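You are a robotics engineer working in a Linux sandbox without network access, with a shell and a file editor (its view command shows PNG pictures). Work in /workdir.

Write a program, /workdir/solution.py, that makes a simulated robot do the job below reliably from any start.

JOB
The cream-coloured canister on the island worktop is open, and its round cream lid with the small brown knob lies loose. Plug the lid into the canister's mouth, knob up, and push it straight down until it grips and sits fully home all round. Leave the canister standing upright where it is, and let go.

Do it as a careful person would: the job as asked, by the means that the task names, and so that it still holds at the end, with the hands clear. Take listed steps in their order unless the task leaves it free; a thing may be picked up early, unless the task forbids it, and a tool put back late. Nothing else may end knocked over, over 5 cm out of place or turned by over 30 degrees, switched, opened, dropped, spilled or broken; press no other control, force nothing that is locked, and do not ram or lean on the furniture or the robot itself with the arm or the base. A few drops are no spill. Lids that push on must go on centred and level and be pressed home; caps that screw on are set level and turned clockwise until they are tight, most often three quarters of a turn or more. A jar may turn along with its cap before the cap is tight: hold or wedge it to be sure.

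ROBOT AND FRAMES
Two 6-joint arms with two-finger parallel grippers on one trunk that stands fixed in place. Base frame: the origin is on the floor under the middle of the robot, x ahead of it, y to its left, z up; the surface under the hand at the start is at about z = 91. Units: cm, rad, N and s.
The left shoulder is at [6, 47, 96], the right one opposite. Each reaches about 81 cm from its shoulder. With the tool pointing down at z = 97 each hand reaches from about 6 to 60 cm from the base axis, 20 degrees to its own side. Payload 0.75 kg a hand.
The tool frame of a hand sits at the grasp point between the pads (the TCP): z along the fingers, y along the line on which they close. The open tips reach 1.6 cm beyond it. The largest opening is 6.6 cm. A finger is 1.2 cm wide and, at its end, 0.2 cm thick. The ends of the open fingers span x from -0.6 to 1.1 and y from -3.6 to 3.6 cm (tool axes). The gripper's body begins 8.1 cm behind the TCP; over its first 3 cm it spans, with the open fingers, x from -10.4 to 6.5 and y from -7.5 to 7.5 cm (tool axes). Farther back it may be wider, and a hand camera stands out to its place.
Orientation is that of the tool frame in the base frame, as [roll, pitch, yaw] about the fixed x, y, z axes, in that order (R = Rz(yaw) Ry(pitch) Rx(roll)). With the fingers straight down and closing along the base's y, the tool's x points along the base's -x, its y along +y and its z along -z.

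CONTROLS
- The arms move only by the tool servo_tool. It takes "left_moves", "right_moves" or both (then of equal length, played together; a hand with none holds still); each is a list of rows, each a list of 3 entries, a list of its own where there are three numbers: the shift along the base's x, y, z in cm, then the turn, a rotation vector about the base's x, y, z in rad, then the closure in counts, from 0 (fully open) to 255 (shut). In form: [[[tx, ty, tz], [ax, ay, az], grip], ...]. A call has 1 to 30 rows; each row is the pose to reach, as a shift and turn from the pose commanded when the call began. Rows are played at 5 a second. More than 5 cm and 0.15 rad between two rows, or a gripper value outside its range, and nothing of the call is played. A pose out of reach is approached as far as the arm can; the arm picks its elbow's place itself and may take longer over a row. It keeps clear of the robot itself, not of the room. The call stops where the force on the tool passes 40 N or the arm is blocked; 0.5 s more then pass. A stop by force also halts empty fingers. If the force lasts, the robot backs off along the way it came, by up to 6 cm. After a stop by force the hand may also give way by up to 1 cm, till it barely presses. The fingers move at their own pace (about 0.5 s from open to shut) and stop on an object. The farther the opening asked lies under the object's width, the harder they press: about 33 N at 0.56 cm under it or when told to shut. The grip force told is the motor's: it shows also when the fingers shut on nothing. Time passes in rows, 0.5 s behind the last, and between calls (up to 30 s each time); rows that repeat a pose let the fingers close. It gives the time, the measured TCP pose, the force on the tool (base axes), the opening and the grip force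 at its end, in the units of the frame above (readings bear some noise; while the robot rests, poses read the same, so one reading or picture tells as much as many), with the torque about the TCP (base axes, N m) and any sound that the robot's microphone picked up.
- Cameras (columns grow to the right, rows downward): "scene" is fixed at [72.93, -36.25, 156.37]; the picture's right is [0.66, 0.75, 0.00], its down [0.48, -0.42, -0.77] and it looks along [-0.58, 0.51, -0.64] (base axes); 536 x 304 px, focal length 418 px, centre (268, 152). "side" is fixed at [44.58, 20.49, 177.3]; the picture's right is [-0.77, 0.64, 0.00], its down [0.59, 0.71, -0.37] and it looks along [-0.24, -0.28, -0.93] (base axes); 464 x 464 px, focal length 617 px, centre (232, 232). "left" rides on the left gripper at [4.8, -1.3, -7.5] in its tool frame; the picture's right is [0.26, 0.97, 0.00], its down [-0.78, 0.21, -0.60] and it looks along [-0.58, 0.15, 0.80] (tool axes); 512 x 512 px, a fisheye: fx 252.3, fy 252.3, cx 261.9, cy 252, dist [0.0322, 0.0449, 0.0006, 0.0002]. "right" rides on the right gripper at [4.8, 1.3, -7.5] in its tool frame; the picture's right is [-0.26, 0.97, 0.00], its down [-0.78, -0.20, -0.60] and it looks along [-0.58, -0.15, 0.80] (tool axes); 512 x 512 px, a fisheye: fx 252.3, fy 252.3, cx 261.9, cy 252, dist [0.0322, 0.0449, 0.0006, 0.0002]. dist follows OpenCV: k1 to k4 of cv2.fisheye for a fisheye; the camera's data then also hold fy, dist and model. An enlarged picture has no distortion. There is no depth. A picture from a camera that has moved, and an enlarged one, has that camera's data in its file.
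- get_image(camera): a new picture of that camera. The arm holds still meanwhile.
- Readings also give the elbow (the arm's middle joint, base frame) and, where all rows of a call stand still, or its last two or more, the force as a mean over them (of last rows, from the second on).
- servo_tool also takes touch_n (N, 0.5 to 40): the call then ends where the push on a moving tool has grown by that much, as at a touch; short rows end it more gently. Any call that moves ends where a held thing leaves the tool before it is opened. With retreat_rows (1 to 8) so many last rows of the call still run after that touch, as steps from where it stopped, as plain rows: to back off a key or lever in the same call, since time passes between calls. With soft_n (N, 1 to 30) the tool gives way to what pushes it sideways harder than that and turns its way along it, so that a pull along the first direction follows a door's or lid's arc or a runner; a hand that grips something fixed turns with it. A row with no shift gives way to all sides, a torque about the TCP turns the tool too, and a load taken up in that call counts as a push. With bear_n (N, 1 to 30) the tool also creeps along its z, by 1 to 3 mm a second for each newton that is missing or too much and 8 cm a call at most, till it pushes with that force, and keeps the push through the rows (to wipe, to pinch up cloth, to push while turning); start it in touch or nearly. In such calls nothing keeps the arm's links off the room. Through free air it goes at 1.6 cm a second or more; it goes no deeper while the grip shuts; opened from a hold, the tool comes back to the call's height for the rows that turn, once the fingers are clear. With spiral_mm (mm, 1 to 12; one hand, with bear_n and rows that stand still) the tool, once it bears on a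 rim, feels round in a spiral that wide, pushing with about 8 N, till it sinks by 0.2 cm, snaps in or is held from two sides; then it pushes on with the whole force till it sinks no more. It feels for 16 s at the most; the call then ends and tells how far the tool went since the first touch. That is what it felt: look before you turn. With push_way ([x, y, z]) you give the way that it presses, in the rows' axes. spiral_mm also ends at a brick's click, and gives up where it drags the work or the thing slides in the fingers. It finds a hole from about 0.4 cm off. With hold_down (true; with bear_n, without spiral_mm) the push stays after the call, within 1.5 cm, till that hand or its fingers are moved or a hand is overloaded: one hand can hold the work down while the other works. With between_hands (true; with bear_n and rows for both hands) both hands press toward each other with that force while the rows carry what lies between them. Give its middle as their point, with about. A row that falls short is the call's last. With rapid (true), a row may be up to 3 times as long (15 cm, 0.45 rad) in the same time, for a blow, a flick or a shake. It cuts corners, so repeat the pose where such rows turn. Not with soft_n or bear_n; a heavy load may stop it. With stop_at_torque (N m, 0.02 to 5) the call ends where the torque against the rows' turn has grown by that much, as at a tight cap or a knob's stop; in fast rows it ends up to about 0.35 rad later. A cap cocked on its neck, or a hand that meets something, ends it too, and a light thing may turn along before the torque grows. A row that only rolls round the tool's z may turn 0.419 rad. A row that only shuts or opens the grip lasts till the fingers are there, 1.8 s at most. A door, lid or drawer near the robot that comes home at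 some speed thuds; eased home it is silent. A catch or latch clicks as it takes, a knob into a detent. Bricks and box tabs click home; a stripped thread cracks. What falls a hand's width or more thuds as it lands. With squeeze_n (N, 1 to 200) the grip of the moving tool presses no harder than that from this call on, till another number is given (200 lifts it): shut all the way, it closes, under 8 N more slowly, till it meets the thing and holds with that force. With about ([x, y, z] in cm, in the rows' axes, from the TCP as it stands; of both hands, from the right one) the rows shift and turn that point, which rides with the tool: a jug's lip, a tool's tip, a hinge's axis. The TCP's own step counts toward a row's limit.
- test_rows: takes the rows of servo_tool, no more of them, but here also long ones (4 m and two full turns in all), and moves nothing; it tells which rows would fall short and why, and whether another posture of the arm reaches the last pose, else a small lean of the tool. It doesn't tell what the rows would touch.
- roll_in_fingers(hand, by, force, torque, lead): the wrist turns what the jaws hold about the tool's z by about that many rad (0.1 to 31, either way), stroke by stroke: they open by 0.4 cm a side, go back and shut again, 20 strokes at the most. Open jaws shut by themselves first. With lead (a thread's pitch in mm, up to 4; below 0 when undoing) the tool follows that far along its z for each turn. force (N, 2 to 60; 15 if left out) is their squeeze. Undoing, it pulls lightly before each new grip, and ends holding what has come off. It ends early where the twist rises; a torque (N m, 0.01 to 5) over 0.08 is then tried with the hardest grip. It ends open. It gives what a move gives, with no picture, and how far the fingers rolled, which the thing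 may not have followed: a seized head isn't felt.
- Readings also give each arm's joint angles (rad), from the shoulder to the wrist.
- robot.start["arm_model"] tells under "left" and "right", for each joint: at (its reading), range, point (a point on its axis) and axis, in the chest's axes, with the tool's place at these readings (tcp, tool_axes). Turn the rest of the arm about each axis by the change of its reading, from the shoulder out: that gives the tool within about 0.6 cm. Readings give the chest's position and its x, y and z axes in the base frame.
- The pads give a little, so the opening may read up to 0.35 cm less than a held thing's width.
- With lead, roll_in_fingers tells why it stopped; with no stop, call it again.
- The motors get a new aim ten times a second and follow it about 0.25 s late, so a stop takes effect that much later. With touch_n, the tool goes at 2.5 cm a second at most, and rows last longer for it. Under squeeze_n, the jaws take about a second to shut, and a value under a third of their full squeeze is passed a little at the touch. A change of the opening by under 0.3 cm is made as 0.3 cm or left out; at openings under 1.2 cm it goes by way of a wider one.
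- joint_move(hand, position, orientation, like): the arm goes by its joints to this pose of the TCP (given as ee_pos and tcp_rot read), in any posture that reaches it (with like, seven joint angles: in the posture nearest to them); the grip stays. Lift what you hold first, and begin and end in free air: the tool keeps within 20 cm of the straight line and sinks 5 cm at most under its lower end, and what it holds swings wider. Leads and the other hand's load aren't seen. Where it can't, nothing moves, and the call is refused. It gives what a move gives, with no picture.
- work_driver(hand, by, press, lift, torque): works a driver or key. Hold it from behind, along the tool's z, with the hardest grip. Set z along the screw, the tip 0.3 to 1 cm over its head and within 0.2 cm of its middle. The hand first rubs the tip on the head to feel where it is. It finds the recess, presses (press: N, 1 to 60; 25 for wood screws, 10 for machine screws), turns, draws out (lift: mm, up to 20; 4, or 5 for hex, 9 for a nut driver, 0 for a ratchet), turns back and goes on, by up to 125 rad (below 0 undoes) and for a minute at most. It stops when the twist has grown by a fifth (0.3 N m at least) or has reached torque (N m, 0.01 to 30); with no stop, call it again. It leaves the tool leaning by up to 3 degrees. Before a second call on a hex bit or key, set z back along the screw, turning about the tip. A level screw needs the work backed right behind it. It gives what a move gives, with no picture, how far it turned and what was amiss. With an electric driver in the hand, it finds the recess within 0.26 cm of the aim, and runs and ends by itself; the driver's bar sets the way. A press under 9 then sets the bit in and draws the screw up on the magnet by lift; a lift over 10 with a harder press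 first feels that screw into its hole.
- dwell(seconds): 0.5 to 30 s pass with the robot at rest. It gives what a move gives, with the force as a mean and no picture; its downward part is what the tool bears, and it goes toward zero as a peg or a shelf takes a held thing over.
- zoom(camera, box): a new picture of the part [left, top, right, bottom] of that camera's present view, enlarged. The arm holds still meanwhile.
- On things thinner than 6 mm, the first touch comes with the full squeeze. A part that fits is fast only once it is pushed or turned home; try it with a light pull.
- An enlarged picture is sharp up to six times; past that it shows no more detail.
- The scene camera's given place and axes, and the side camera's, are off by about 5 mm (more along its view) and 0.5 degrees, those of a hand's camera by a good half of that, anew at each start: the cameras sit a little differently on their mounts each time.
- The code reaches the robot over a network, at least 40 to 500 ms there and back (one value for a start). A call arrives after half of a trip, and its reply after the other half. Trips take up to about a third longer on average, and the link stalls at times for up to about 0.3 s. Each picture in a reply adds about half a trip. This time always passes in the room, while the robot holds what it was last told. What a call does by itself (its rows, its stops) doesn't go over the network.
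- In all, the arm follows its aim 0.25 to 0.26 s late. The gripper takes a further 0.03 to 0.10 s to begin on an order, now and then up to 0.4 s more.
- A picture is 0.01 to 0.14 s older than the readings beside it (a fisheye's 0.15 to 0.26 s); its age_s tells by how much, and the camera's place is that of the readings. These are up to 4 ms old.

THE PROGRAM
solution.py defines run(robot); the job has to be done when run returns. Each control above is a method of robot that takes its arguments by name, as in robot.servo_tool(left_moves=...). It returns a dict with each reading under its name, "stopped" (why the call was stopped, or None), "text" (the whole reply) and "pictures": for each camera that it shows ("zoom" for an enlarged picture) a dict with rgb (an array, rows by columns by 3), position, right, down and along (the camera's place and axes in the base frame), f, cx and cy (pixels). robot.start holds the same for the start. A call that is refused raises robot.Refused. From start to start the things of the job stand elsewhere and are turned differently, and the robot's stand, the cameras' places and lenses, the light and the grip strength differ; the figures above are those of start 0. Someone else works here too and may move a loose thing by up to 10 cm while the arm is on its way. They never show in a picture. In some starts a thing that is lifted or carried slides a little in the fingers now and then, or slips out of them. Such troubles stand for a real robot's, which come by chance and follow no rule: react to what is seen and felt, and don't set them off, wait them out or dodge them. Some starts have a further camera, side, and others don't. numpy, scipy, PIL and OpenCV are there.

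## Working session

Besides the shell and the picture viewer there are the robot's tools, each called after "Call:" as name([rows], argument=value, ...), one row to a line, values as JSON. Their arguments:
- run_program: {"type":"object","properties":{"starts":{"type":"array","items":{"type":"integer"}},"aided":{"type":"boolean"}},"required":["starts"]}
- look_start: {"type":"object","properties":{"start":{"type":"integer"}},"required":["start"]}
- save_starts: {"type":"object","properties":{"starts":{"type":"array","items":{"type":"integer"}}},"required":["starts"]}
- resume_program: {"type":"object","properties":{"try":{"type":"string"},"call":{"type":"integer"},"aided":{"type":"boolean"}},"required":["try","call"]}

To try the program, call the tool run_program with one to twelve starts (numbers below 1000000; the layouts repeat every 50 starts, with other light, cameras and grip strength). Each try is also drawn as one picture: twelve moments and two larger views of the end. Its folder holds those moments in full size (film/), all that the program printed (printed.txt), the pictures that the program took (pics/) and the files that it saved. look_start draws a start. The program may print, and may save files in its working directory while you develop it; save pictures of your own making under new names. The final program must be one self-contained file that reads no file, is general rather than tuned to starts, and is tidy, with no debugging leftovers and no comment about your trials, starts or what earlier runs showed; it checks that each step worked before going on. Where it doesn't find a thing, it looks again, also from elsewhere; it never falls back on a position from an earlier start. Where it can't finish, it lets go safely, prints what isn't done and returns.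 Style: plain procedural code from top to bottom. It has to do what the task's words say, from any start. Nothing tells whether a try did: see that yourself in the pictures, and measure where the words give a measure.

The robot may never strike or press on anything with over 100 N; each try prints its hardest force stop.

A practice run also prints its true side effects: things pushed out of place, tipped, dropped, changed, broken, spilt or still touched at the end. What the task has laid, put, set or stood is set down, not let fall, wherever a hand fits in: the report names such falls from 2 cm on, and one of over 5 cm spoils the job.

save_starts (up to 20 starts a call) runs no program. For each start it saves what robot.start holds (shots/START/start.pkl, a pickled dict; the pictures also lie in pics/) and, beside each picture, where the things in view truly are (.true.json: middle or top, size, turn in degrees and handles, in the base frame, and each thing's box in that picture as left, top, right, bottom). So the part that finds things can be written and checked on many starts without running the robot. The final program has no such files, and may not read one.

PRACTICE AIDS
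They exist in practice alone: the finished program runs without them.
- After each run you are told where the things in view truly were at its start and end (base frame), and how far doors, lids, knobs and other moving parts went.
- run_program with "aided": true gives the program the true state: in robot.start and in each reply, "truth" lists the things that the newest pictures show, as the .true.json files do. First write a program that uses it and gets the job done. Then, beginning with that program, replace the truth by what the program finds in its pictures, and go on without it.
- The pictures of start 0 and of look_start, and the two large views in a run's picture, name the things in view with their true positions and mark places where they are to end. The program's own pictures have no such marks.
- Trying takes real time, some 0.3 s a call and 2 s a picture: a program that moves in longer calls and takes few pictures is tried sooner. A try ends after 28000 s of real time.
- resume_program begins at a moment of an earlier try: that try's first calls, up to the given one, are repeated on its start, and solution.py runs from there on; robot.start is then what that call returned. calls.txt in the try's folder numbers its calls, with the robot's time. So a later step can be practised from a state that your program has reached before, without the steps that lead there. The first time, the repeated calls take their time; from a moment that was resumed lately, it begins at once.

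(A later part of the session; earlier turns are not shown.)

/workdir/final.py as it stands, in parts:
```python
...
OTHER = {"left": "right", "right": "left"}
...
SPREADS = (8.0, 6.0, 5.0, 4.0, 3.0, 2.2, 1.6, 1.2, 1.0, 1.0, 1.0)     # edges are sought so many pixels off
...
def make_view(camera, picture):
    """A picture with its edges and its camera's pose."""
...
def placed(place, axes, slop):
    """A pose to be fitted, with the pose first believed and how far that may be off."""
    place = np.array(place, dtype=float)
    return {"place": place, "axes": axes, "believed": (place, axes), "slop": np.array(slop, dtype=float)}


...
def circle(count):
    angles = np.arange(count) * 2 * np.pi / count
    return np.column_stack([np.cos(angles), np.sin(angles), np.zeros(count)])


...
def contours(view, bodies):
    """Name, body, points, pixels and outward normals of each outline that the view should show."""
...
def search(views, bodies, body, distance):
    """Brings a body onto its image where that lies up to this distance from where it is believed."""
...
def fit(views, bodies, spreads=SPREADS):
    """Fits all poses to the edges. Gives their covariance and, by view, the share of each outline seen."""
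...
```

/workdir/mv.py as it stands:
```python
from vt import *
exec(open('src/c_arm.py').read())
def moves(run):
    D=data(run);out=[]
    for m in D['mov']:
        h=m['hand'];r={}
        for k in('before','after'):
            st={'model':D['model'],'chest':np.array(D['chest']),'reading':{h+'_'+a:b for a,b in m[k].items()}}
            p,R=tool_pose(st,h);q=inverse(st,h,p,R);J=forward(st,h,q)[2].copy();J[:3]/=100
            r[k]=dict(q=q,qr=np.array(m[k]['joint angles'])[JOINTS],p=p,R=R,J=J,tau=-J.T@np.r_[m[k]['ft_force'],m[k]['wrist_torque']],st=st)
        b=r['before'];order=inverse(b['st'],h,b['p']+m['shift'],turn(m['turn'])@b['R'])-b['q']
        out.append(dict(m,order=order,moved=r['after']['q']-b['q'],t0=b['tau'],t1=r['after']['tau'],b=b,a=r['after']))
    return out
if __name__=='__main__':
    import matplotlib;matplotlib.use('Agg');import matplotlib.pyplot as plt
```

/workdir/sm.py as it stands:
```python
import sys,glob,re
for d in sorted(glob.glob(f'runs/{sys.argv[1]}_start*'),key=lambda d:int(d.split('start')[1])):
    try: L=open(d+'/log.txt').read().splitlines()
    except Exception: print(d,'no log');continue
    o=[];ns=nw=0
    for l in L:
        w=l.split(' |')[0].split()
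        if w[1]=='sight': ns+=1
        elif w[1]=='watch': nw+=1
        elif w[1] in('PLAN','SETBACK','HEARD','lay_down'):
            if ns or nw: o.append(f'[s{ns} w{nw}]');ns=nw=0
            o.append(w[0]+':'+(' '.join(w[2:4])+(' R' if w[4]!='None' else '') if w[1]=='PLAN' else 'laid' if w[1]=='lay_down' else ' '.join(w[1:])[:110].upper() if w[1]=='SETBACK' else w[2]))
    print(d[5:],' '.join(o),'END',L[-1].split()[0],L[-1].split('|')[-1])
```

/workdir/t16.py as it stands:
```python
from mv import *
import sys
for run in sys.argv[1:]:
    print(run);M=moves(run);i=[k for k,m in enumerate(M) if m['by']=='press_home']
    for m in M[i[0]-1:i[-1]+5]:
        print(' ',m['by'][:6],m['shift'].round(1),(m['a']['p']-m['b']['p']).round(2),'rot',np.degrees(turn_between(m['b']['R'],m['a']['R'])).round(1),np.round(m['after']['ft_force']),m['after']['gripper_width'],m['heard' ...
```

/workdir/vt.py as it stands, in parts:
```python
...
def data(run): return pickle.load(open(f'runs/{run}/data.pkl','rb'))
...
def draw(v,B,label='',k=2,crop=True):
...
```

```bash
cd /workdir; python3 sm.py 015
```

```text
015_start23 4:left 46 [s4 w7] 69:snap END 77  L[31.7, -9.3, 105.3]/0 C[31.7, -9.3]/0
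015_start34 5:left 40 R [s8 w0] 66:laid 77:right 46 [s4 w6] 148:snap END 156  L[61.2, -24.8, 105.3]/0 C[61.2, -24.8]/0
015_start104 4:right 40 [s4 w7] 72:snap END 81  L[45.0, -30.5, 105.3]/0 C[45.0, -30.5]/0
015_start106 6:left 46 [s4 w9] 96:snap END 106  L[39.3, -4.0, 105.3]/0 C[39.3, -4.0]/0
015_start107 6:right 46 [s4 w0] 37:SETBACK A MOVE WAS STOPPED: STOPPED IN ROW 6 (RIGHT HAND): THE HELD THING LEFT THE TOOL; THE COMMANDED POSE IS 48:right 46 [s4 w10] 135:snap END 144  L[46.4, -12.1, 105.3]/0 C[46.4, -12.1]/0
015_start108 5:right 52 [s4 w13] 110:snap END 119  L[34.1, -16.0, 105.3]/0 C[34.1, -16.0]/0
015_start110 5:right 52 [s4 w9] 84:snap END 93  L[52.3, -21.6, 105.3]/0 C[52.3, -21.6]/0
015_start111 5:left 40 R [s4 w0] 56:laid 65:right 46 [s4 w7] 146:snap END 154  L[38.2, -14.6, 105.3]/0 C[38.2, -14.6]/0
015_start112 6:left 40 R [s4 w0] 60:laid 70:right 40 [s5 w8] 151:snap END 160  L[52.9, -20.1, 105.3]/0 C[52.9, -20.1]/0
015_start113 6:left 40 R [s4 w0] 64:laid 76:right 46 [s5 w7] 172:snap END 183  L[47.4, -18.8, 105.3]/0 C[47.4, -18.8]/0
015_start114 5:left 40 R [s4 w0] 50:laid 59:right 46 [s4 w8] 130:snap END 140  L[49.1, -13.7, 105.3]/0 C[49.1, -13.7]/0
015_start116 6:left 40 R [s4 w0] 60:laid 71:right 40 [s4 w6] 144:snap END 154  L[46.6, -19.9, 105.3]/0 C[46.6, -19.9]/0
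```

Call:
run_program(starts=[217,219,220,222,224,225,226,228,229,231,232,233], aided=true)

```text
start 217: the program ran to its end; ended at 129 s after 158 calls; force stops 0; side effects: none; picture: runs/016_start217/film.png
truly, at the start (base frame, cm): canister middle [39.0, -17.8, 97.7], turned -77.0 degrees; lid middle [50.0, 12.0, 93.2], turned 180.0 degrees; wooden tray middle [49.8, 79.5, 94.1], turned -90.0 degrees
truly, at the end (base frame, cm): canister middle [39.0, -17.9, 97.7], turned -77.0 degrees; lid middle [39.0, -17.9, 105.3], turned 155.0 degrees
The lid is home on the canister.

start 219: the program ran to its end; ended at 93 s after 101 calls; force stops 0; side effects: none; picture: runs/016_start219/film.png
truly, at the start (base frame, cm): canister middle [51.0, -18.5, 97.7], turned -151.0 degrees; lid middle [40.0, 12.0, 93.2], turned 180.0 degrees; candied orange slice middle [65.0, -6.1, 97.1], turned 80.0 degrees; candied orange slice middle [66.0, -10.3, 96.3], turned -53.0 degrees
truly, at the end (base frame, cm): canister middle [51.0, -18.5, 97.7], turned -151.0 degrees; lid middle [51.0, -18.5, 105.3], turned 152.0 degrees; candied orange slice middle [66.0, -10.3, 96.3], turned -53.0 degrees; candied orange slice middle [65.0, -6.1, 97.1], turned 80.0 degrees; candied orange slice middle [70.0, -14.4, 96.1], turned -92.0 degrees; candied orange slice middle [66.2, -5.5, 96.4], turned 18.0 degrees; candied orange slice middle [70.0, -8.4, 95.6], turned -118.0 degrees; candied orange slice middle [74.8, -15.4, 96.2], turned -161.0 degrees; candied orange slice middle [73.5, -10.6, 95.6], turned -26.0 degrees; white plate middle [73.1, -8.7, 96.4], turned 180.0 degrees; candied orange slice middle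 [71.9, -4.8, 95.6], turned 175.0 degrees; candied orange slice middle [77.8, -7.6, 95.6], turned 41.0 degrees; candied orange slice middle [76.8, -2.5, 96.3], turned 110.0 degrees
truly, parts that move: kitchen scale tare button slides from 0 (shut) to 2 (open) mm: -0 at the start, -0 to -0 on the way, -0 at the end
The lid is home on the canister.

start 220: the program ran to its end; ended at 184 s after 204 calls; force stops 0; side effects: none; picture: runs/016_start220/film.png
truly, at the start (base frame, cm): canister middle [58.5, -19.0, 97.7], turned -31.0 degrees; lid middle [50.0, 12.0, 93.2], turned 180.0 degrees; wooden tray middle [49.8, 79.5, 94.1], turned -90.0 degrees
truly, at the end (base frame, cm): canister middle [58.5, -19.0, 97.7], turned -31.0 degrees; lid middle [58.5, -19.0, 105.3], turned 149.0 degrees; candied orange slice middle [76.0, -10.3, 96.3], turned -53.0 degrees; candied orange slice middle [75.0, -6.1, 97.1], turned 80.0 degrees; candied orange slice middle [80.0, -14.4, 96.1], turned -92.0 degrees; candied orange slice middle [76.2, -5.5, 96.4], turned 18.0 degrees; candied orange slice middle [80.0, -8.5, 95.6], turned -118.0 degrees; candied orange slice middle [84.8, -15.5, 96.2], turned -161.0 degrees; candied orange slice middle [83.5, -10.6, 95.6], turned -26.0 degrees; white plate middle [83.1, -8.7, 96.4], turned 180.0 degrees; candied orange slice middle [81.9, -4.8, 95.6], turned 175.0 degrees; candied orange slice middle [87.8, -7.6, 95.6], turned 41.0 degrees; candied orange slice middle [86.8, -2.6, 96.3], turned 110.0 degrees
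truly, parts that move: kitchen scale tare button slides from 0 (shut) to 2 (open) mm: -0 at the start, -0 to -0 on the way, -0 at the end
The lid is home on the canister.

start 222: the program ran to its end; ended at 73 s after 96 calls; force stops 0; side effects: none; picture: runs/016_start222/film.png
truly, at the start (base frame, cm): canister middle [48.8, -8.0, 97.7], turned -162.0 degrees; lid middle [40.0, 12.0, 93.2], turned 180.0 degrees; candied orange slice middle [65.0, -6.1, 97.1], turned 80.0 degrees; candied orange slice middle [66.0, -10.3, 96.3], turned -53.0 degrees
truly, at the end (base frame, cm): canister middle [48.8, -8.0, 97.7], turned -162.0 degrees; lid middle [48.8, -8.0, 105.3], turned 163.0 degrees; candied orange slice middle [65.0, -6.1, 97.1], turned 80.0 degrees; candied orange slice middle [66.0, -10.3, 96.3], turned -53.0 degrees; candied orange slice middle [66.2, -5.5, 96.4], turned 18.0 degrees; candied orange slice middle [70.0, -14.4, 96.1], turned -92.0 degrees; candied orange slice middle [70.0, -8.4, 95.6], turned -118.0 degrees; candied orange slice middle [71.9, -4.8, 95.6], turned 175.0 degrees; white plate middle [73.1, -8.7, 96.4], turned 180.0 degrees; candied orange slice middle [73.5, -10.6, 95.6], turned -26.0 degrees; candied orange slice middle [74.8, -15.4, 96.2], turned -161.0 degrees; candied orange slice middle [76.8, -2.5, 96.3], turned 110.0 degrees; candied orange slice middle [77.8, -7.6, 95.6], turned 41.0 degrees
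The lid is home on the canister.

start 224: the program ran to its end; ended at 142 s after 155 calls; force stops 0; side effects: none; picture: runs/016_start224/film.png
truly, at the start (base frame, cm): canister middle [51.7, -15.2, 97.7], turned -85.0 degrees; wooden tray middle [49.8, 74.5, 94.1], turned -90.0 degrees; lid middle [50.0, 7.0, 93.2], turned 180.0 degrees
truly, at the end (base frame, cm): canister middle [51.4, -15.1, 97.7], turned -81.0 degrees; lid middle [51.4, -15.2, 105.2], turned -176.0 degrees; candied orange slice middle [75.0, -11.1, 97.1], turned 80.0 degrees; candied orange slice middle [76.0, -15.3, 96.3], turned -53.0 degrees; candied orange slice middle [76.2, -10.5, 96.4], turned 18.0 degrees; candied orange slice middle [80.0, -19.4, 96.1], turned -92.0 degrees; candied orange slice middle [80.0, -13.5, 95.6], turned -118.0 degrees; candied orange slice middle [81.9, -9.8, 95.6], turned 175.0 degrees; white plate middle [83.1, -13.7, 96.4], turned 180.0 degrees; candied orange slice middle [83.5, -15.6, 95.6], turned -26.0 degrees; candied orange slice middle [84.8, -20.5, 96.2], turned -161.0 degrees; candied orange slice middle [86.8, -7.6, 96.3], turned 110.0 degrees; candied orange slice middle [87.8, -12.6, 95.6], turned 41.0 degrees
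The lid is home on the canister.

start 225: the program ran to its end; ended at 124 s after 118 calls; force stops 0; side effects: none; picture: runs/016_start225/film.png
truly, at the start (base frame, cm): canister middle [54.2, -6.8, 97.7], turned -18.0 degrees; lid middle [45.0, 7.0, 93.2], turned 180.0 degrees
truly, at the end (base frame, cm): canister middle [54.2, -6.8, 97.7], turned -18.0 degrees; lid middle [54.2, -6.8, 105.3], turned -179.0 degrees; candied orange slice middle [70.0, -11.1, 97.1], turned 80.0 degrees; candied orange slice middle [71.2, -10.5, 96.4], turned 18.0 degrees; candied orange slice middle [71.0, -15.3, 96.3], turned -53.0 degrees; candied orange slice middle [75.0, -13.4, 95.6], turned -118.0 degrees; candied orange slice middle [75.0, -19.4, 96.1], turned -92.0 degrees; candied orange slice middle [76.9, -9.8, 95.6], turned 175.0 degrees; white plate middle [78.1, -13.7, 96.4], turned 180.0 degrees; candied orange slice middle [78.5, -15.6, 95.6], turned -26.0 degrees; candied orange slice middle [79.8, -20.4, 96.2], turned -161.0 degrees; candied orange slice middle [81.8, -7.5, 96.3], turned 110.0 degrees; candied orange slice middle [82.8, -12.6, 95.6], turned 41.0 degrees
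truly, parts that move: kitchen scale tare button slides from 0 (shut) to 2 (open) mm: -0 at the start, -0 to -0 on the way, -0 at the end
The lid is home on the canister.

start 226: the program ran to its end; ended at 143 s after 166 calls; force stops 0; side effects: none; picture: runs/016_start226/film.png
truly, at the start (base frame, cm): canister middle [45.9, -9.1, 97.7], turned 114.0 degrees; lid middle [45.0, 17.0, 93.2], turned 180.0 degrees
truly, at the end (base frame, cm): canister middle [45.8, -9.2, 97.7], turned 114.0 degrees; lid middle [45.8, -9.2, 105.3], turned 152.0 degrees; candied orange slice middle [70.0, -1.1, 97.1], turned 80.0 degrees; candied orange slice middle [71.0, -5.3, 96.3], turned -53.0 degrees; candied orange slice middle [71.2, -0.5, 96.4], turned 18.0 degrees; candied orange slice middle [75.0, -9.4, 96.1], turned -92.0 degrees; candied orange slice middle [75.0, -3.4, 95.6], turned -118.0 degrees; white plate middle [78.1, -3.7, 96.4], turned 180.0 degrees; candied orange slice middle [78.5, -5.6, 95.6], turned -26.0 degrees; candied orange slice middle [76.9, 0.2, 95.6], turned 175.0 degrees; candied orange slice middle [79.8, -10.4, 96.2], turned -161.0 degrees; candied orange slice middle [82.8, -2.6, 95.6], turned 41.0 degrees; candied orange slice middle [81.8, 2.5, 96.3], turned 110.0 degrees
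truly, parts that move: kitchen scale tare button slides from 0 (shut) to 2 (open) mm: -0 at the start, -0 to -0 on the way, -0 at the end
The lid is home on the canister.

start 228: the program ran to its end; ended at 115 s after 113 calls; force stops 0; side effects: none; picture: runs/016_start228/film.png
truly, at the start (base frame, cm): canister middle [39.8, -3.0, 97.7], turned 112.0 degrees; lid middle [45.0, 12.0, 93.2], turned 180.0 degrees
truly, at the end (base frame, cm): canister middle [39.9, -2.7, 97.7], turned 109.0 degrees; lid middle [39.9, -2.7, 105.3], turned 179.0 degrees; candied orange slice middle [70.0, -6.1, 97.1], turned 80.0 degrees; candied orange slice middle [71.2, -5.5, 96.4], turned 18.0 degrees; candied orange slice middle [71.0, -10.3, 96.3], turned -53.0 degrees; candied orange slice middle [75.0, -8.4, 95.6], turned -118.0 degrees; candied orange slice middle [76.9, -4.8, 95.6], turned 175.0 degrees; candied orange slice middle [75.0, -14.4, 96.1], turned -92.0 degrees; white plate middle [78.1, -8.7, 96.4], turned 180.0 degrees
The lid is home on the canister.

start 229: the program ran to its end; ended at 79 s after 106 calls; force stops 0; side effects: none; picture: runs/016_start229/film.png
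truly, at the start (base frame, cm): canister middle [54.3, -13.4, 97.7], turned -4.0 degrees; lid middle [50.0, 7.0, 93.2], turned 180.0 degrees
truly, at the end (base frame, cm): canister middle [54.3, -13.5, 97.7], turned -5.0 degrees; lid middle [54.3, -13.5, 105.3], turned -180.0 degrees; candied orange slice middle [75.0, -11.1, 97.1], turned 80.0 degrees; candied orange slice middle [76.0, -15.3, 96.3], turned -53.0 degrees; candied orange slice middle [76.2, -10.5, 96.4], turned 18.0 degrees; candied orange slice middle [80.0, -19.4, 96.1], turned -92.0 degrees; candied orange slice middle [80.0, -13.5, 95.6], turned -118.0 degrees; candied orange slice middle [81.9, -9.8, 95.6], turned 175.0 degrees; white plate middle [83.1, -13.7, 96.4], turned 180.0 degrees; candied orange slice middle [83.5, -15.6, 95.6], turned -26.0 degrees; candied orange slice middle [84.8, -20.5, 96.2], turned -161.0 degrees; candied orange slice middle [86.8, -7.6, 96.3], turned 110.0 degrees; candied orange slice middle [87.8, -12.6, 95.6], turned 41.0 degrees
The lid is home on the canister.

start 231: the program ran to its end; ended at 211 s after 206 calls; force stops 0; side effects: none; picture: runs/016_start231/film.png
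truly, at the start (base frame, cm): canister middle [58.5, -17.9, 97.7], turned -157.0 degrees; lid middle [50.0, 12.0, 93.2], turned 180.0 degrees; pinch bowl middle [54.9, -90.8, 93.1], turned 180.0 degrees
truly, at the end (base frame, cm): canister middle [58.5, -17.9, 97.7], turned -158.0 degrees; lid middle [58.5, -17.9, 105.3], turned 150.0 degrees; candied orange slice middle [76.0, -10.3, 96.3], turned -53.0 degrees; candied orange slice middle [75.0, -6.1, 97.1], turned 80.0 degrees; candied orange slice middle [76.2, -5.5, 96.4], turned 18.0 degrees; candied orange slice middle [80.0, -14.4, 96.1], turned -92.0 degrees; candied orange slice middle [80.0, -8.5, 95.6], turned -118.0 degrees; candied orange slice middle [84.8, -15.5, 96.2], turned -161.0 degrees; candied orange slice middle [83.5, -10.6, 95.6], turned -26.0 degrees; white plate middle [83.1, -8.7, 96.4], turned 180.0 degrees; candied orange slice middle [81.9, -4.8, 95.6], turned 175.0 degrees; candied orange slice middle [87.8, -7.6, 95.6], turned 41.0 degrees; candied orange slice middle [86.8, -2.6, 96.3], turned 110.0 degrees
Starting over: the fingers did not close on the knob.
The lid is home on the canister.

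start 232: the program ran to its end; ended at 143 s after 170 calls; force stops 0; side effects: none; picture: runs/016_start232/film.png
truly, at the start (base frame, cm): canister middle [50.9, -8.6, 97.7], turned 66.0 degrees; lid middle [45.0, 17.0, 93.2], turned 180.0 degrees; pinch bowl middle [50.0, -85.8, 93.1], turned -180.0 degrees
truly, at the end (base frame, cm): canister middle [51.0, -8.5, 97.7], turned 66.0 degrees; lid middle [51.0, -8.5, 105.3], turned 147.0 degrees; candied orange slice middle [70.0, -1.1, 97.1], turned 80.0 degrees; candied orange slice middle [71.0, -5.3, 96.3], turned -53.0 degrees; candied orange slice middle [71.2, -0.5, 96.4], turned 18.0 degrees; candied orange slice middle [75.0, -9.4, 96.1], turned -92.0 degrees; candied orange slice middle [75.0, -3.4, 95.6], turned -118.0 degrees; white plate middle [78.1, -3.7, 96.4], turned 180.0 degrees; candied orange slice middle [78.5, -5.6, 95.6], turned -26.0 degrees; candied orange slice middle [76.9, 0.2, 95.6], turned 175.0 degrees; candied orange slice middle [79.8, -10.4, 96.2], turned -161.0 degrees; candied orange slice middle [82.8, -2.6, 95.6], turned 41.0 degrees; candied orange slice middle [81.8, 2.5, 96.3], turned 110.0 degrees
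truly, parts that move: kitchen scale tare button slides from 0 (shut) to 2 (open) mm: -0 at the start, -0 to -0 on the way, -0 at the end
The lid is home on the canister.

start 233: the program ran to its end; ended at 118 s after 111 calls; force stops 0; side effects: none; picture: runs/016_start233/film.png
truly, at the start (base frame, cm): canister middle [59.3, -18.2, 97.7], turned -68.0 degrees; lid middle [50.0, 12.0, 93.2], turned 180.0 degrees
truly, at the end (base frame, cm): canister middle [59.4, -18.1, 97.7], turned -68.0 degrees; lid middle [59.4, -18.1, 105.3], turned 156.0 degrees; candied orange slice middle [76.0, -10.3, 96.3], turned -53.0 degrees; candied orange slice middle [75.0, -6.1, 97.1], turned 80.0 degrees; candied orange slice middle [80.0, -14.4, 96.1], turned -92.0 degrees; candied orange slice middle [76.2, -5.5, 96.4], turned 18.0 degrees; candied orange slice middle [80.0, -8.4, 95.6], turned -118.0 degrees; candied orange slice middle [84.8, -15.4, 96.2], turned -161.0 degrees; candied orange slice middle [83.5, -10.6, 95.6], turned -26.0 degrees; white plate middle [83.1, -8.7, 96.4], turned 180.0 degrees; candied orange slice middle [81.9, -4.8, 95.6], turned 175.0 degrees; candied orange slice middle [87.8, -7.6, 95.6], turned 41.0 degrees; candied orange slice middle [86.8, -2.5, 96.3], turned 110.0 degrees
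The lid is home on the canister.
```

```bash
cd /workdir; python3 sm.py 016
```

```text
016_start217 4:left 40 R [s4 w0] 46:laid 54:right 46 [s4 w8] 118:snap END 128  L[39.0, -17.9, 105.3]/0 C[39.0, -17.9]/0
016_start219 6:right 46 [s4 w6] 83:snap END 92  L[51.0, -18.5, 105.3]/0 C[51.0, -18.5]/0
016_start220 5:left 40 R [s4 w0] 52:laid 62:right 46 [s4 w14] 175:snap END 184  L[58.5, -19.0, 105.3]/0 C[58.5, -19.0]/0
016_start222 4:right 46 [s4 w6] 64:snap END 72  L[48.8, -8.0, 105.3]/0 C[48.8, -8.0]/0
016_start224 6:right 52 [s8 w12] 132:snap 137:pop 138:snap END 141  L[51.4, -15.2, 105.2]/0 C[51.4, -15.1]/0
016_start225 6:right 52 [s5 w8] 112:snap END 122  L[54.2, -6.8, 105.3]/0 C[54.2, -6.8]/0
016_start226 5:left 34 R [s5 w0] 57:laid 66:right 46 [s4 w6] 132:snap END 142  L[45.8, -9.2, 105.3]/0 C[45.8, -9.2]/0
016_start228 6:left 46 [s5 w8] 104:snap END 113  L[39.9, -2.7, 105.3]/0 C[39.9, -2.7]/0
016_start229 4:right 52 [s4 w7] 70:snap END 78  L[54.3, -13.5, 105.3]/0 C[54.3, -13.5]/0
016_start231 6:left 40 R [s4 w0] 37:SETBACK THE FINGERS DID NOT CLOSE ON THE KNOB ['FETCH', 'GRASP'] 51:left 40 R [s4 w0] 102:laid 114:right 46 [s4 w6] 199:snap END 210  L[58.5, -17.9, 105.3]/0 C[58.5, -17.9]/0
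016_start232 5:left 34 R [s5 w0] 53:laid 62:right 52 [s4 w7] 134:snap END 143  L[51.0, -8.5, 105.3]/0 C[51.0, -8.5]/0
016_start233 6:right 58 [s4 w8] 107:snap END 117  L[59.4, -18.1, 105.3]/0 C[59.4, -18.1]/0
```

```bash
cd /workdir && python3 t16.py 016_start224; grep -E "sight|watch" runs/016_start224/log.txt | cut -c1-150; sed -n 9,24p runs/016_start231/log.txt | cut -c1-150;  grep -E "watch" runs/016_start220/log.txt | cut -c1-130
```

```text
016_start224
  nudge [ 0.1  0.1 -0.7] [ 0.06 -0.02 -0.53] rot [-0.4  0.2  0.1] [4. 2. 6.] 1.81  [51.7, -15.4, 105.9] 1 0
  press_ [ 0.   0.  -0.5] [ 0.1   0.05 -0.38] rot [ 0.1 -0.1  0. ] [2. 2. 8.] 1.81  [51.7, -15.3, 105.4] 0 0
  press_ [-0.1 -0.  -0.5] [-0.01  0.07 -0.17] rot [ 0.5 -0.4  0.2] [ 7.  8. 14.] 1.81 snap [51.7, -15.3, 105.3] 1 0
  press_ [-0.1 -0.1 -0.5] [-0.06 -0.05  0.01] rot [ 0.5 -0.6  0.1] [13. 10. 16.] 1.81  [51.7, -15.3, 105.3] 1 0
  set_gr [0. 0. 0.] [ 0.14 -0.25  0.  ] rot [-0.1 -0.  -0.5] [11.  7. 14.] 2.79  [51.6, -15.2, 105.3] 0 0
  nudge [-0.2 -0.1  2.5] [-0.36 -0.04  0.04] rot [-0.7  1.   0.1] [ 4.  2. -1.] 2.81  [51.4, -15.2, 105.3] 0 0
  nudge [0.4 0.  0.8] [0.19 0.13 0.55] rot [ 0.6 -0.7  0.1] [-5. -3. -5.] 2.81 pop [51.5, -15.2, 105.3] 1 0
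  set_gr [0. 0. 0.] [ 0.18 -0.1   0.2 ] rot [ 0.1 -0.4 -0. ] [-3. -2. -4.] 6.59 snap [51.4, -15.2, 105.2] 0 0
20  sight [ 4.63  3.22 -5.98] 90/82/0/0 fing 0.31 | L[50.0, 7.0, 93.2]/0 C[51.7, -15.2]/0
24  sight [ 1.61  1.68 -2.5 ] 89/82/0/0 fing 0.83 | L[50.0, 7.0, 93.2]/0 C[51.7, -15.2]/0
29  sight [ 0.56  0.61 -0.49] 38/78/0/0 fing 0.83 | L[50.0, 7.0, 93.2]/0 C[51.7, -15.2]/0
33  sight [-0.06  0.09  0.16] 25/76/0/0 fing 0.83 | L[50.0, 7.0, 93.2]/0 C[51.7, -15.2]/0
37  sight [0.29 0.08 0.31] 19/74/0/0 fing 0.83 | L[50.0, 7.0, 93.2]/0 C[51.7, -15.2]/0
41  sight [0.01 0.13 0.26] 20/75/0/0 fing 0.83 | L[50.0, 7.0, 93.2]/0 C[51.7, -15.2]/0
45  sight [0.02 0.18 0.21] 24/75/0/0 fing 0.83 | L[50.0, 7.0, 93.2]/0 C[51.7, -15.2]/0
49  sight [0.04 0.04 0.04] 25/78/0/0 fing 0.83 | L[50.0, 7.0, 93.2]/0 C[51.7, -15.2]/0
75  watch gap 3.82 off 0.49 lean 2.0 err [-0.02 -0.01  0.02] 5/94/98/88 48/72/98/88 61/78/98/97 | L[51.2, -15.4, 110.5]/2 C[51.7, -15.2]/0
79  watch gap 2.24 off 0.10 lean 1.4 err [-0.01 -0.06  0.14] 16/72/98/91 47/71/98/95 55/77/98/99 | L[51.8, -15.1, 108.8]/0 C[51.7, -15.2]/0
83  watch gap 1.18 off 0.16 lean 0.4 err [-0.02 -0.03  0.18] 13/71/96/91 43/68/98/96 61/75/99/99 | L[51.8, -15.3, 107.7]/1 C[51.7, -15.2]/0
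86  watch gap 0.60 off 0.12 lean 1.1 err [0.02 0.04 0.1 ] 8/88/98/91 47/68/39/93 55/60/0/99 | L[51.7, -15.1, 107.2]/1 C[51.7, -15.2]/0
93  watch gap 1.11 off 0.12 lean 1.4 err [-0.05  0.02  0.01] 4/90/98/90 43/71/97/93 35/69/0/99 | L[51.8, -15.1, 107.8]/1 C[51.7, -15.2]/0
96  watch gap 1.09 off 0.26 lean 1.9 err [-0.04 -0.    0.09] 8/90/98/94 43/68/97/97 52/75/99/99 | L[51.9, -15.3, 107.7]/2 C[51.7, -15.2]/0
103  watch gap 0.96 off 0.14 lean 0.3 err [ 0.01 -0.02  0.06] 4/91/98/94 49/70/98/97 62/75/99/99 | L[51.6, -15.3, 107.6]/0 C[51.7, -15.2]/0
108  watch gap 0.97 off 0.13 lean 0.4 err [-0.07  0.02  0.07] 4/90/98/92 49/71/97/96 57/60/0/99 | L[51.8, -15.1, 107.6]/0 C[51.7, -15.2]/0
114  watch gap 1.01 off 0.19 lean 0.5 err [0.03 0.01 0.01] 4/91/98/92 49/68/98/94 56/75/99/99 | L[51.6, -15.4, 107.7]/0 C[51.7, -15.2]/0
119  watch gap 0.96 off 0.10 lean 0.4 err [ 0.01 -0.01  0.06] 4/91/98/94 48/69/97/96 49/65/0/99 | L[51.7, -15.1, 107.6]/0 C[51.7, -15.2]/0
123  watch gap -0.19 off 0.12 lean 1.8 err [ 0.03 -0.04  0.11] 13/75/0/92 49/46/0/97 59/62/0/99 | L[51.6, -15.3, 106.4]/1 C[51.7, -15.2]/0
126  watch gap -0.81 off 0.09 lean 1.5 err [-0.01 -0.03  0.09] 11/73/0/84 48/45/0/98 60/62/0/99 | L[51.7, -15.4, 105.8]/0 C[51.7, -15.3]/0
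141  watch gap -1.40 off 0.10 lean 0.2 err [0.05 0.01 0.1 ] 90/80/0/94 80/63/0/98 95/74/0/99 | L[51.4, -15.2, 105.2]/0 C[51.4, -15.1]/0
15  fit_can [ 58.6 -18.  104.5] [ 58.62 -18.21 104.5 ] [('scene', 1), ('side', 1)] | L[50.0, 12.0, 93.2]/0 C[58.5, -17.9]/0
21 approach left [46.41, 14.68, 102.4] F [10.9, -7.2, 3.8] w 6.61  | L[50.0, 12.0, 93.2]/0 C[58.5, -17.9]/0
22  sight [ 3.9  -3.43 -6.09] 84/85/0/0 fing 0.03 | L[50.0, 12.0, 93.2]/0 C[58.5, -17.9]/0
27  sight [ 1.4  -0.92 -3.29] 87/84/0/0 fing 0.03 | L[50.0, 12.0, 93.2]/0 C[58.5, -17.9]/0
31  sight [ 0.43 -0.41 -1.05] 98/71/0/0 fing 0.03 | L[50.0, 12.0, 93.2]/0 C[58.5, -17.9]/0
34  sight [-0.15  0.06 -0.05] 98/70/0/0 fing 0.03 | L[50.0, 12.0, 93.2]/0 C[58.5, -17.9]/0
37 set_grip left [50.67, 11.24, 96.45] F [-1.6, 2.2, 2.0] w 0.0  | L[49.4, 12.3, 93.2]/0 C[58.5, -17.9]/0
37 SETBACK the fingers did not close on the knob ['fetch', 'grasp'] | L[49.4, 12.3, 93.2]/0 C[58.5, -17.9]/0
40 set_grip left [50.59, 11.25, 96.34] F [0.0, 0.2, 4.3] w 2.8  | L[49.4, 12.3, 93.2]/0 C[58.5, -17.9]/0
43 set_grip left [50.54, 11.29, 97.06] F [5.6, -3.6, -4.6] w 6.61  | L[49.4, 12.3, 93.2]/0 C[58.5, -17.9]/0
45 let_go left [47.47, 13.71, 105.07] F [13.7, -10.3, 1.6] w 6.61  | L[49.4, 12.3, 93.2]/0 C[58.5, -17.9]/0
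46 rise left [47.46, 13.74, 111.9] F [-2.3, 2.9, -9.8] w 6.61  | L[49.4, 12.3, 93.2]/0 C[58.5, -17.9]/0
46 rise right [23.0, -67.92, 114.56] F [0.0, -1.0, 0.7] w 6.61  | L[49.4, 12.3, 93.2]/0 C[58.5, -17.9]/0
47 spot_lid ['scene', 'side'] [49.1 12.2 94.8] 91/81/0/0 94/97/0/0 | L[49.4, 12.3, 93.2]/0 C[58.5, -17.9]/0
51  fit_can [ 58.6 -18.  104.5] [ 58.62 -18.19 104.5 ] [('scene', 1), ('side', 1)] | L[49.4, 12.3, 93.2]/0 C[58.5, -17.9]/0
51 PLAN left 40 [47.7  5.2 95.7] 157 | L[49.4, 12.3, 93.2]/0 C[58.5, -17.9]/0
112  watch gap 6.44 off 1.46 lean 4.0 err [-0.05 -0.01  0.04] 0/85/97/93 44/74/98/91 53/73/97/98 | L[57.1, -18.4, 113.1]/4 C[58.5,
119  watch gap 3.49 off 0.12 lean 0.7 err [-0.01  0.02 -0.01] 9/97/97/91 49/74/98/92 56/73/98/98 | L[58.6, -19.0, 110.2]/1 C[58.5,
122  watch gap 1.81 off 0.07 lean 0.8 err [ 0.01 -0.02  0.11] 12/98/97/90 51/70/98/98 59/72/98/98 | L[58.4, -19.0, 108.4]/1 C[58.5
125  watch gap 1.15 off 0.10 lean 0.9 err [0.01 0.   0.05] 10/96/95/93 51/72/98/99 59/72/98/99 | L[58.4, -19.1, 107.8]/1 C[58.5, -
129  watch gap 0.25 off 0.36 lean 1.4 err [0.04 0.09 0.15] 15/73/0/93 48/69/0/99 58/47/0/99 | L[58.2, -18.9, 106.8]/1 C[58.5, -19.
132  watch gap 1.84 off 0.28 lean 0.3 err [0.02 0.03 0.04] 13/97/97/92 47/72/98/97 62/70/98/99 | L[58.2, -19.0, 108.5]/0 C[58.5, -
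135  watch gap 1.23 off 0.18 lean 0.6 err [-0.01  0.03  0.03] 10/96/95/93 51/73/98/98 60/70/98/99 | L[58.4, -18.9, 107.9]/1 C[58.5
141  watch gap 1.27 off 0.16 lean 0.8 err [-0.04  0.04  0.07] 11/95/95/93 51/73/98/99 59/72/98/97 | L[58.6, -19.2, 107.9]/1 C[58.5
144  watch gap 0.53 off 0.20 lean 0.6 err [-0.04  0.01  0.03] 9/94/98/93 50/66/0/99 59/68/98/99 | L[58.6, -19.2, 107.2]/1 C[58.5, 
148  watch gap 0.65 off 0.22 lean 0.7 err [-0.04  0.1   0.05] 9/94/97/93 51/73/98/98 62/46/0/99 | L[58.5, -18.9, 107.3]/1 C[58.5, 
153  watch gap 0.76 off 0.06 lean 1.1 err [0.02 0.04 0.06] 4/85/95/93 51/72/0/99 59/69/98/99 | L[58.5, -19.1, 107.4]/1 C[58.5, -19
156  watch gap 0.01 off 0.09 lean 0.4 err [0.   0.09 0.11] 9/73/0/93 51/62/0/99 59/52/0/99 | L[58.4, -19.1, 106.6]/1 C[58.5, -19.0
163  watch gap -0.52 off 0.05 lean 1.1 err [-0.02  0.04  0.18] 14/72/0/93 51/60/0/99 59/55/0/99 | L[58.5, -19.1, 106.0]/1 C[58.5, 
169  watch gap -0.73 off 0.04 lean 0.3 err [0.02 0.08 0.17] 4/75/0/93 46/61/0/99 63/48/0/99 | L[58.5, -19.1, 105.8]/1 C[58.5, -19.
184  watch gap -1.34 off 0.02 lean 0.3 err [-0.    0.01  0.06] 27/19/0/92 84/76/0/99 96/73/0/99 | L[58.5, -19.0, 105.3]/0 C[58.5, 
```

```bash
cd /workdir && cat > t18.py <<'E'
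from mv import *
import sys
def views(run):
    D=data(run);out=[]
    for r in D['rec']:
        if r['kind']=='lid' and len(r['views'])==1 and r['views'][0]['camera'] in OTHER and 'dist' in r['views'][0]['lens']:
            pv=r['views'][0];h=pv['camera'];lens=dict(pv['lens'],rgb=cv2.imdecode(pv['lens']['rgb'],1))
            v=make_view(h,lens);v['slop']=np.zeros(6)
            s=1 if h=='right' else -1
            C=np.column_stack([[-.26*s,.97,0],[-.78,-.205*s,-.6],[-.58,-.15*s,.8]]);u,_,w=np.linalg.svd(C);C=u@w
            R=v['axes']@C.T;p=v['place']-R@[4.8,1.3*s,-7.5]
            out.append((r['t'],h,v,p,R))
    return out
def ff(v,p,R):
    B={'hand':placed(p,R,[.3,.3,.3,.005,.005,.005])};search([v],B,'hand',.8);sh=fit([v],B,SPREADS[2:])[1][0]['fingers']
    return B,sh,(B['hand']['place']-p)@R
if __name__=='__main__':
    ims=[]
    for run in sys.argv[1:]:
        V=views(run)
        for k,(t,h,v,p,R) in enumerate(V):
            B,sh,d=ff(v,p,R);print(run,round(t),h,round(sh,2),d.round(2))
            if k in(0,3):
                im=draw(v,B,f'{run} {t:.0f}',k=1.5,crop=False)
                for n,b,P,u,nn in contours(v,{'hand':placed(p,R,[])}):
                    for q in u: cv2.circle(im,tuple((q*1.5).astype(int)),1,(0,255,0),-1)
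                ims.append(im)
    cv2.imwrite('my/m.png',np.vstack([np.hstack(ims[i:i+2]) for i in range(0,4,2)]))
E
python3 t18.py 016_start231 016_start224; grep -ho "fing [0-9.]*" runs/01[456]_*/log.txt | sort | uniq -c
```

```text
016_start231 22 left 0.03 [-0.48 -0.09 -0.12]
016_start231 27 left 0.03 [-0.48 -0.09 -0.12]
016_start231 31 left 0.0 [-0.49 -0.1  -0.11]
016_start231 34 left 0.0 [-0.49 -0.1  -0.11]
016_start231 64 left 0.03 [-0.48 -0.09 -0.13]
016_start231 69 left 0.03 [-0.48 -0.09 -0.12]
016_start231 72 left 0.0 [-0.49 -0.1  -0.1 ]
016_start231 75 left 0.0 [-0.49 -0.1  -0.11]
016_start231 134 right 0.93 [-0.3   0.06  0.04]
016_start231 138 right 0.96 [-0.31  0.06  0.04]
016_start231 141 right 0.96 [-0.46  0.13  0.33]
016_start231 144 right 0.97 [-0.46  0.13  0.32]
016_start224 20 right 0.31 [-0.13  0.16 -0.11]
016_start224 24 right 0.82 [-0.15 -0.2   0.05]
016_start224 29 right 0.82 [-0.15 -0.21  0.04]
016_start224 33 right 0.41 [-0.14  0.17 -0.12]
016_start224 37 right 0.49 [-0.15  0.17 -0.13]
016_start224 41 right 0.3 [-0.14  0.16 -0.1 ]
016_start224 45 right 0.38 [-0.14  0.17 -0.12]
016_start224 49 right 0.41 [-0.14  0.17 -0.13]
      8 fing 0.03
      1 fing 0.31
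      2 fing 0.68
      4 fing 0.76
      1 fing 0.77
      1 fing 0.78
     10 fing 0.83
      3 fing 0.88
      2 fing 0.92
      8 fing 0.93
      4 fing 0.95
     16 fing 0.97
     41 fing 0.98
    128 fing 0.99
```

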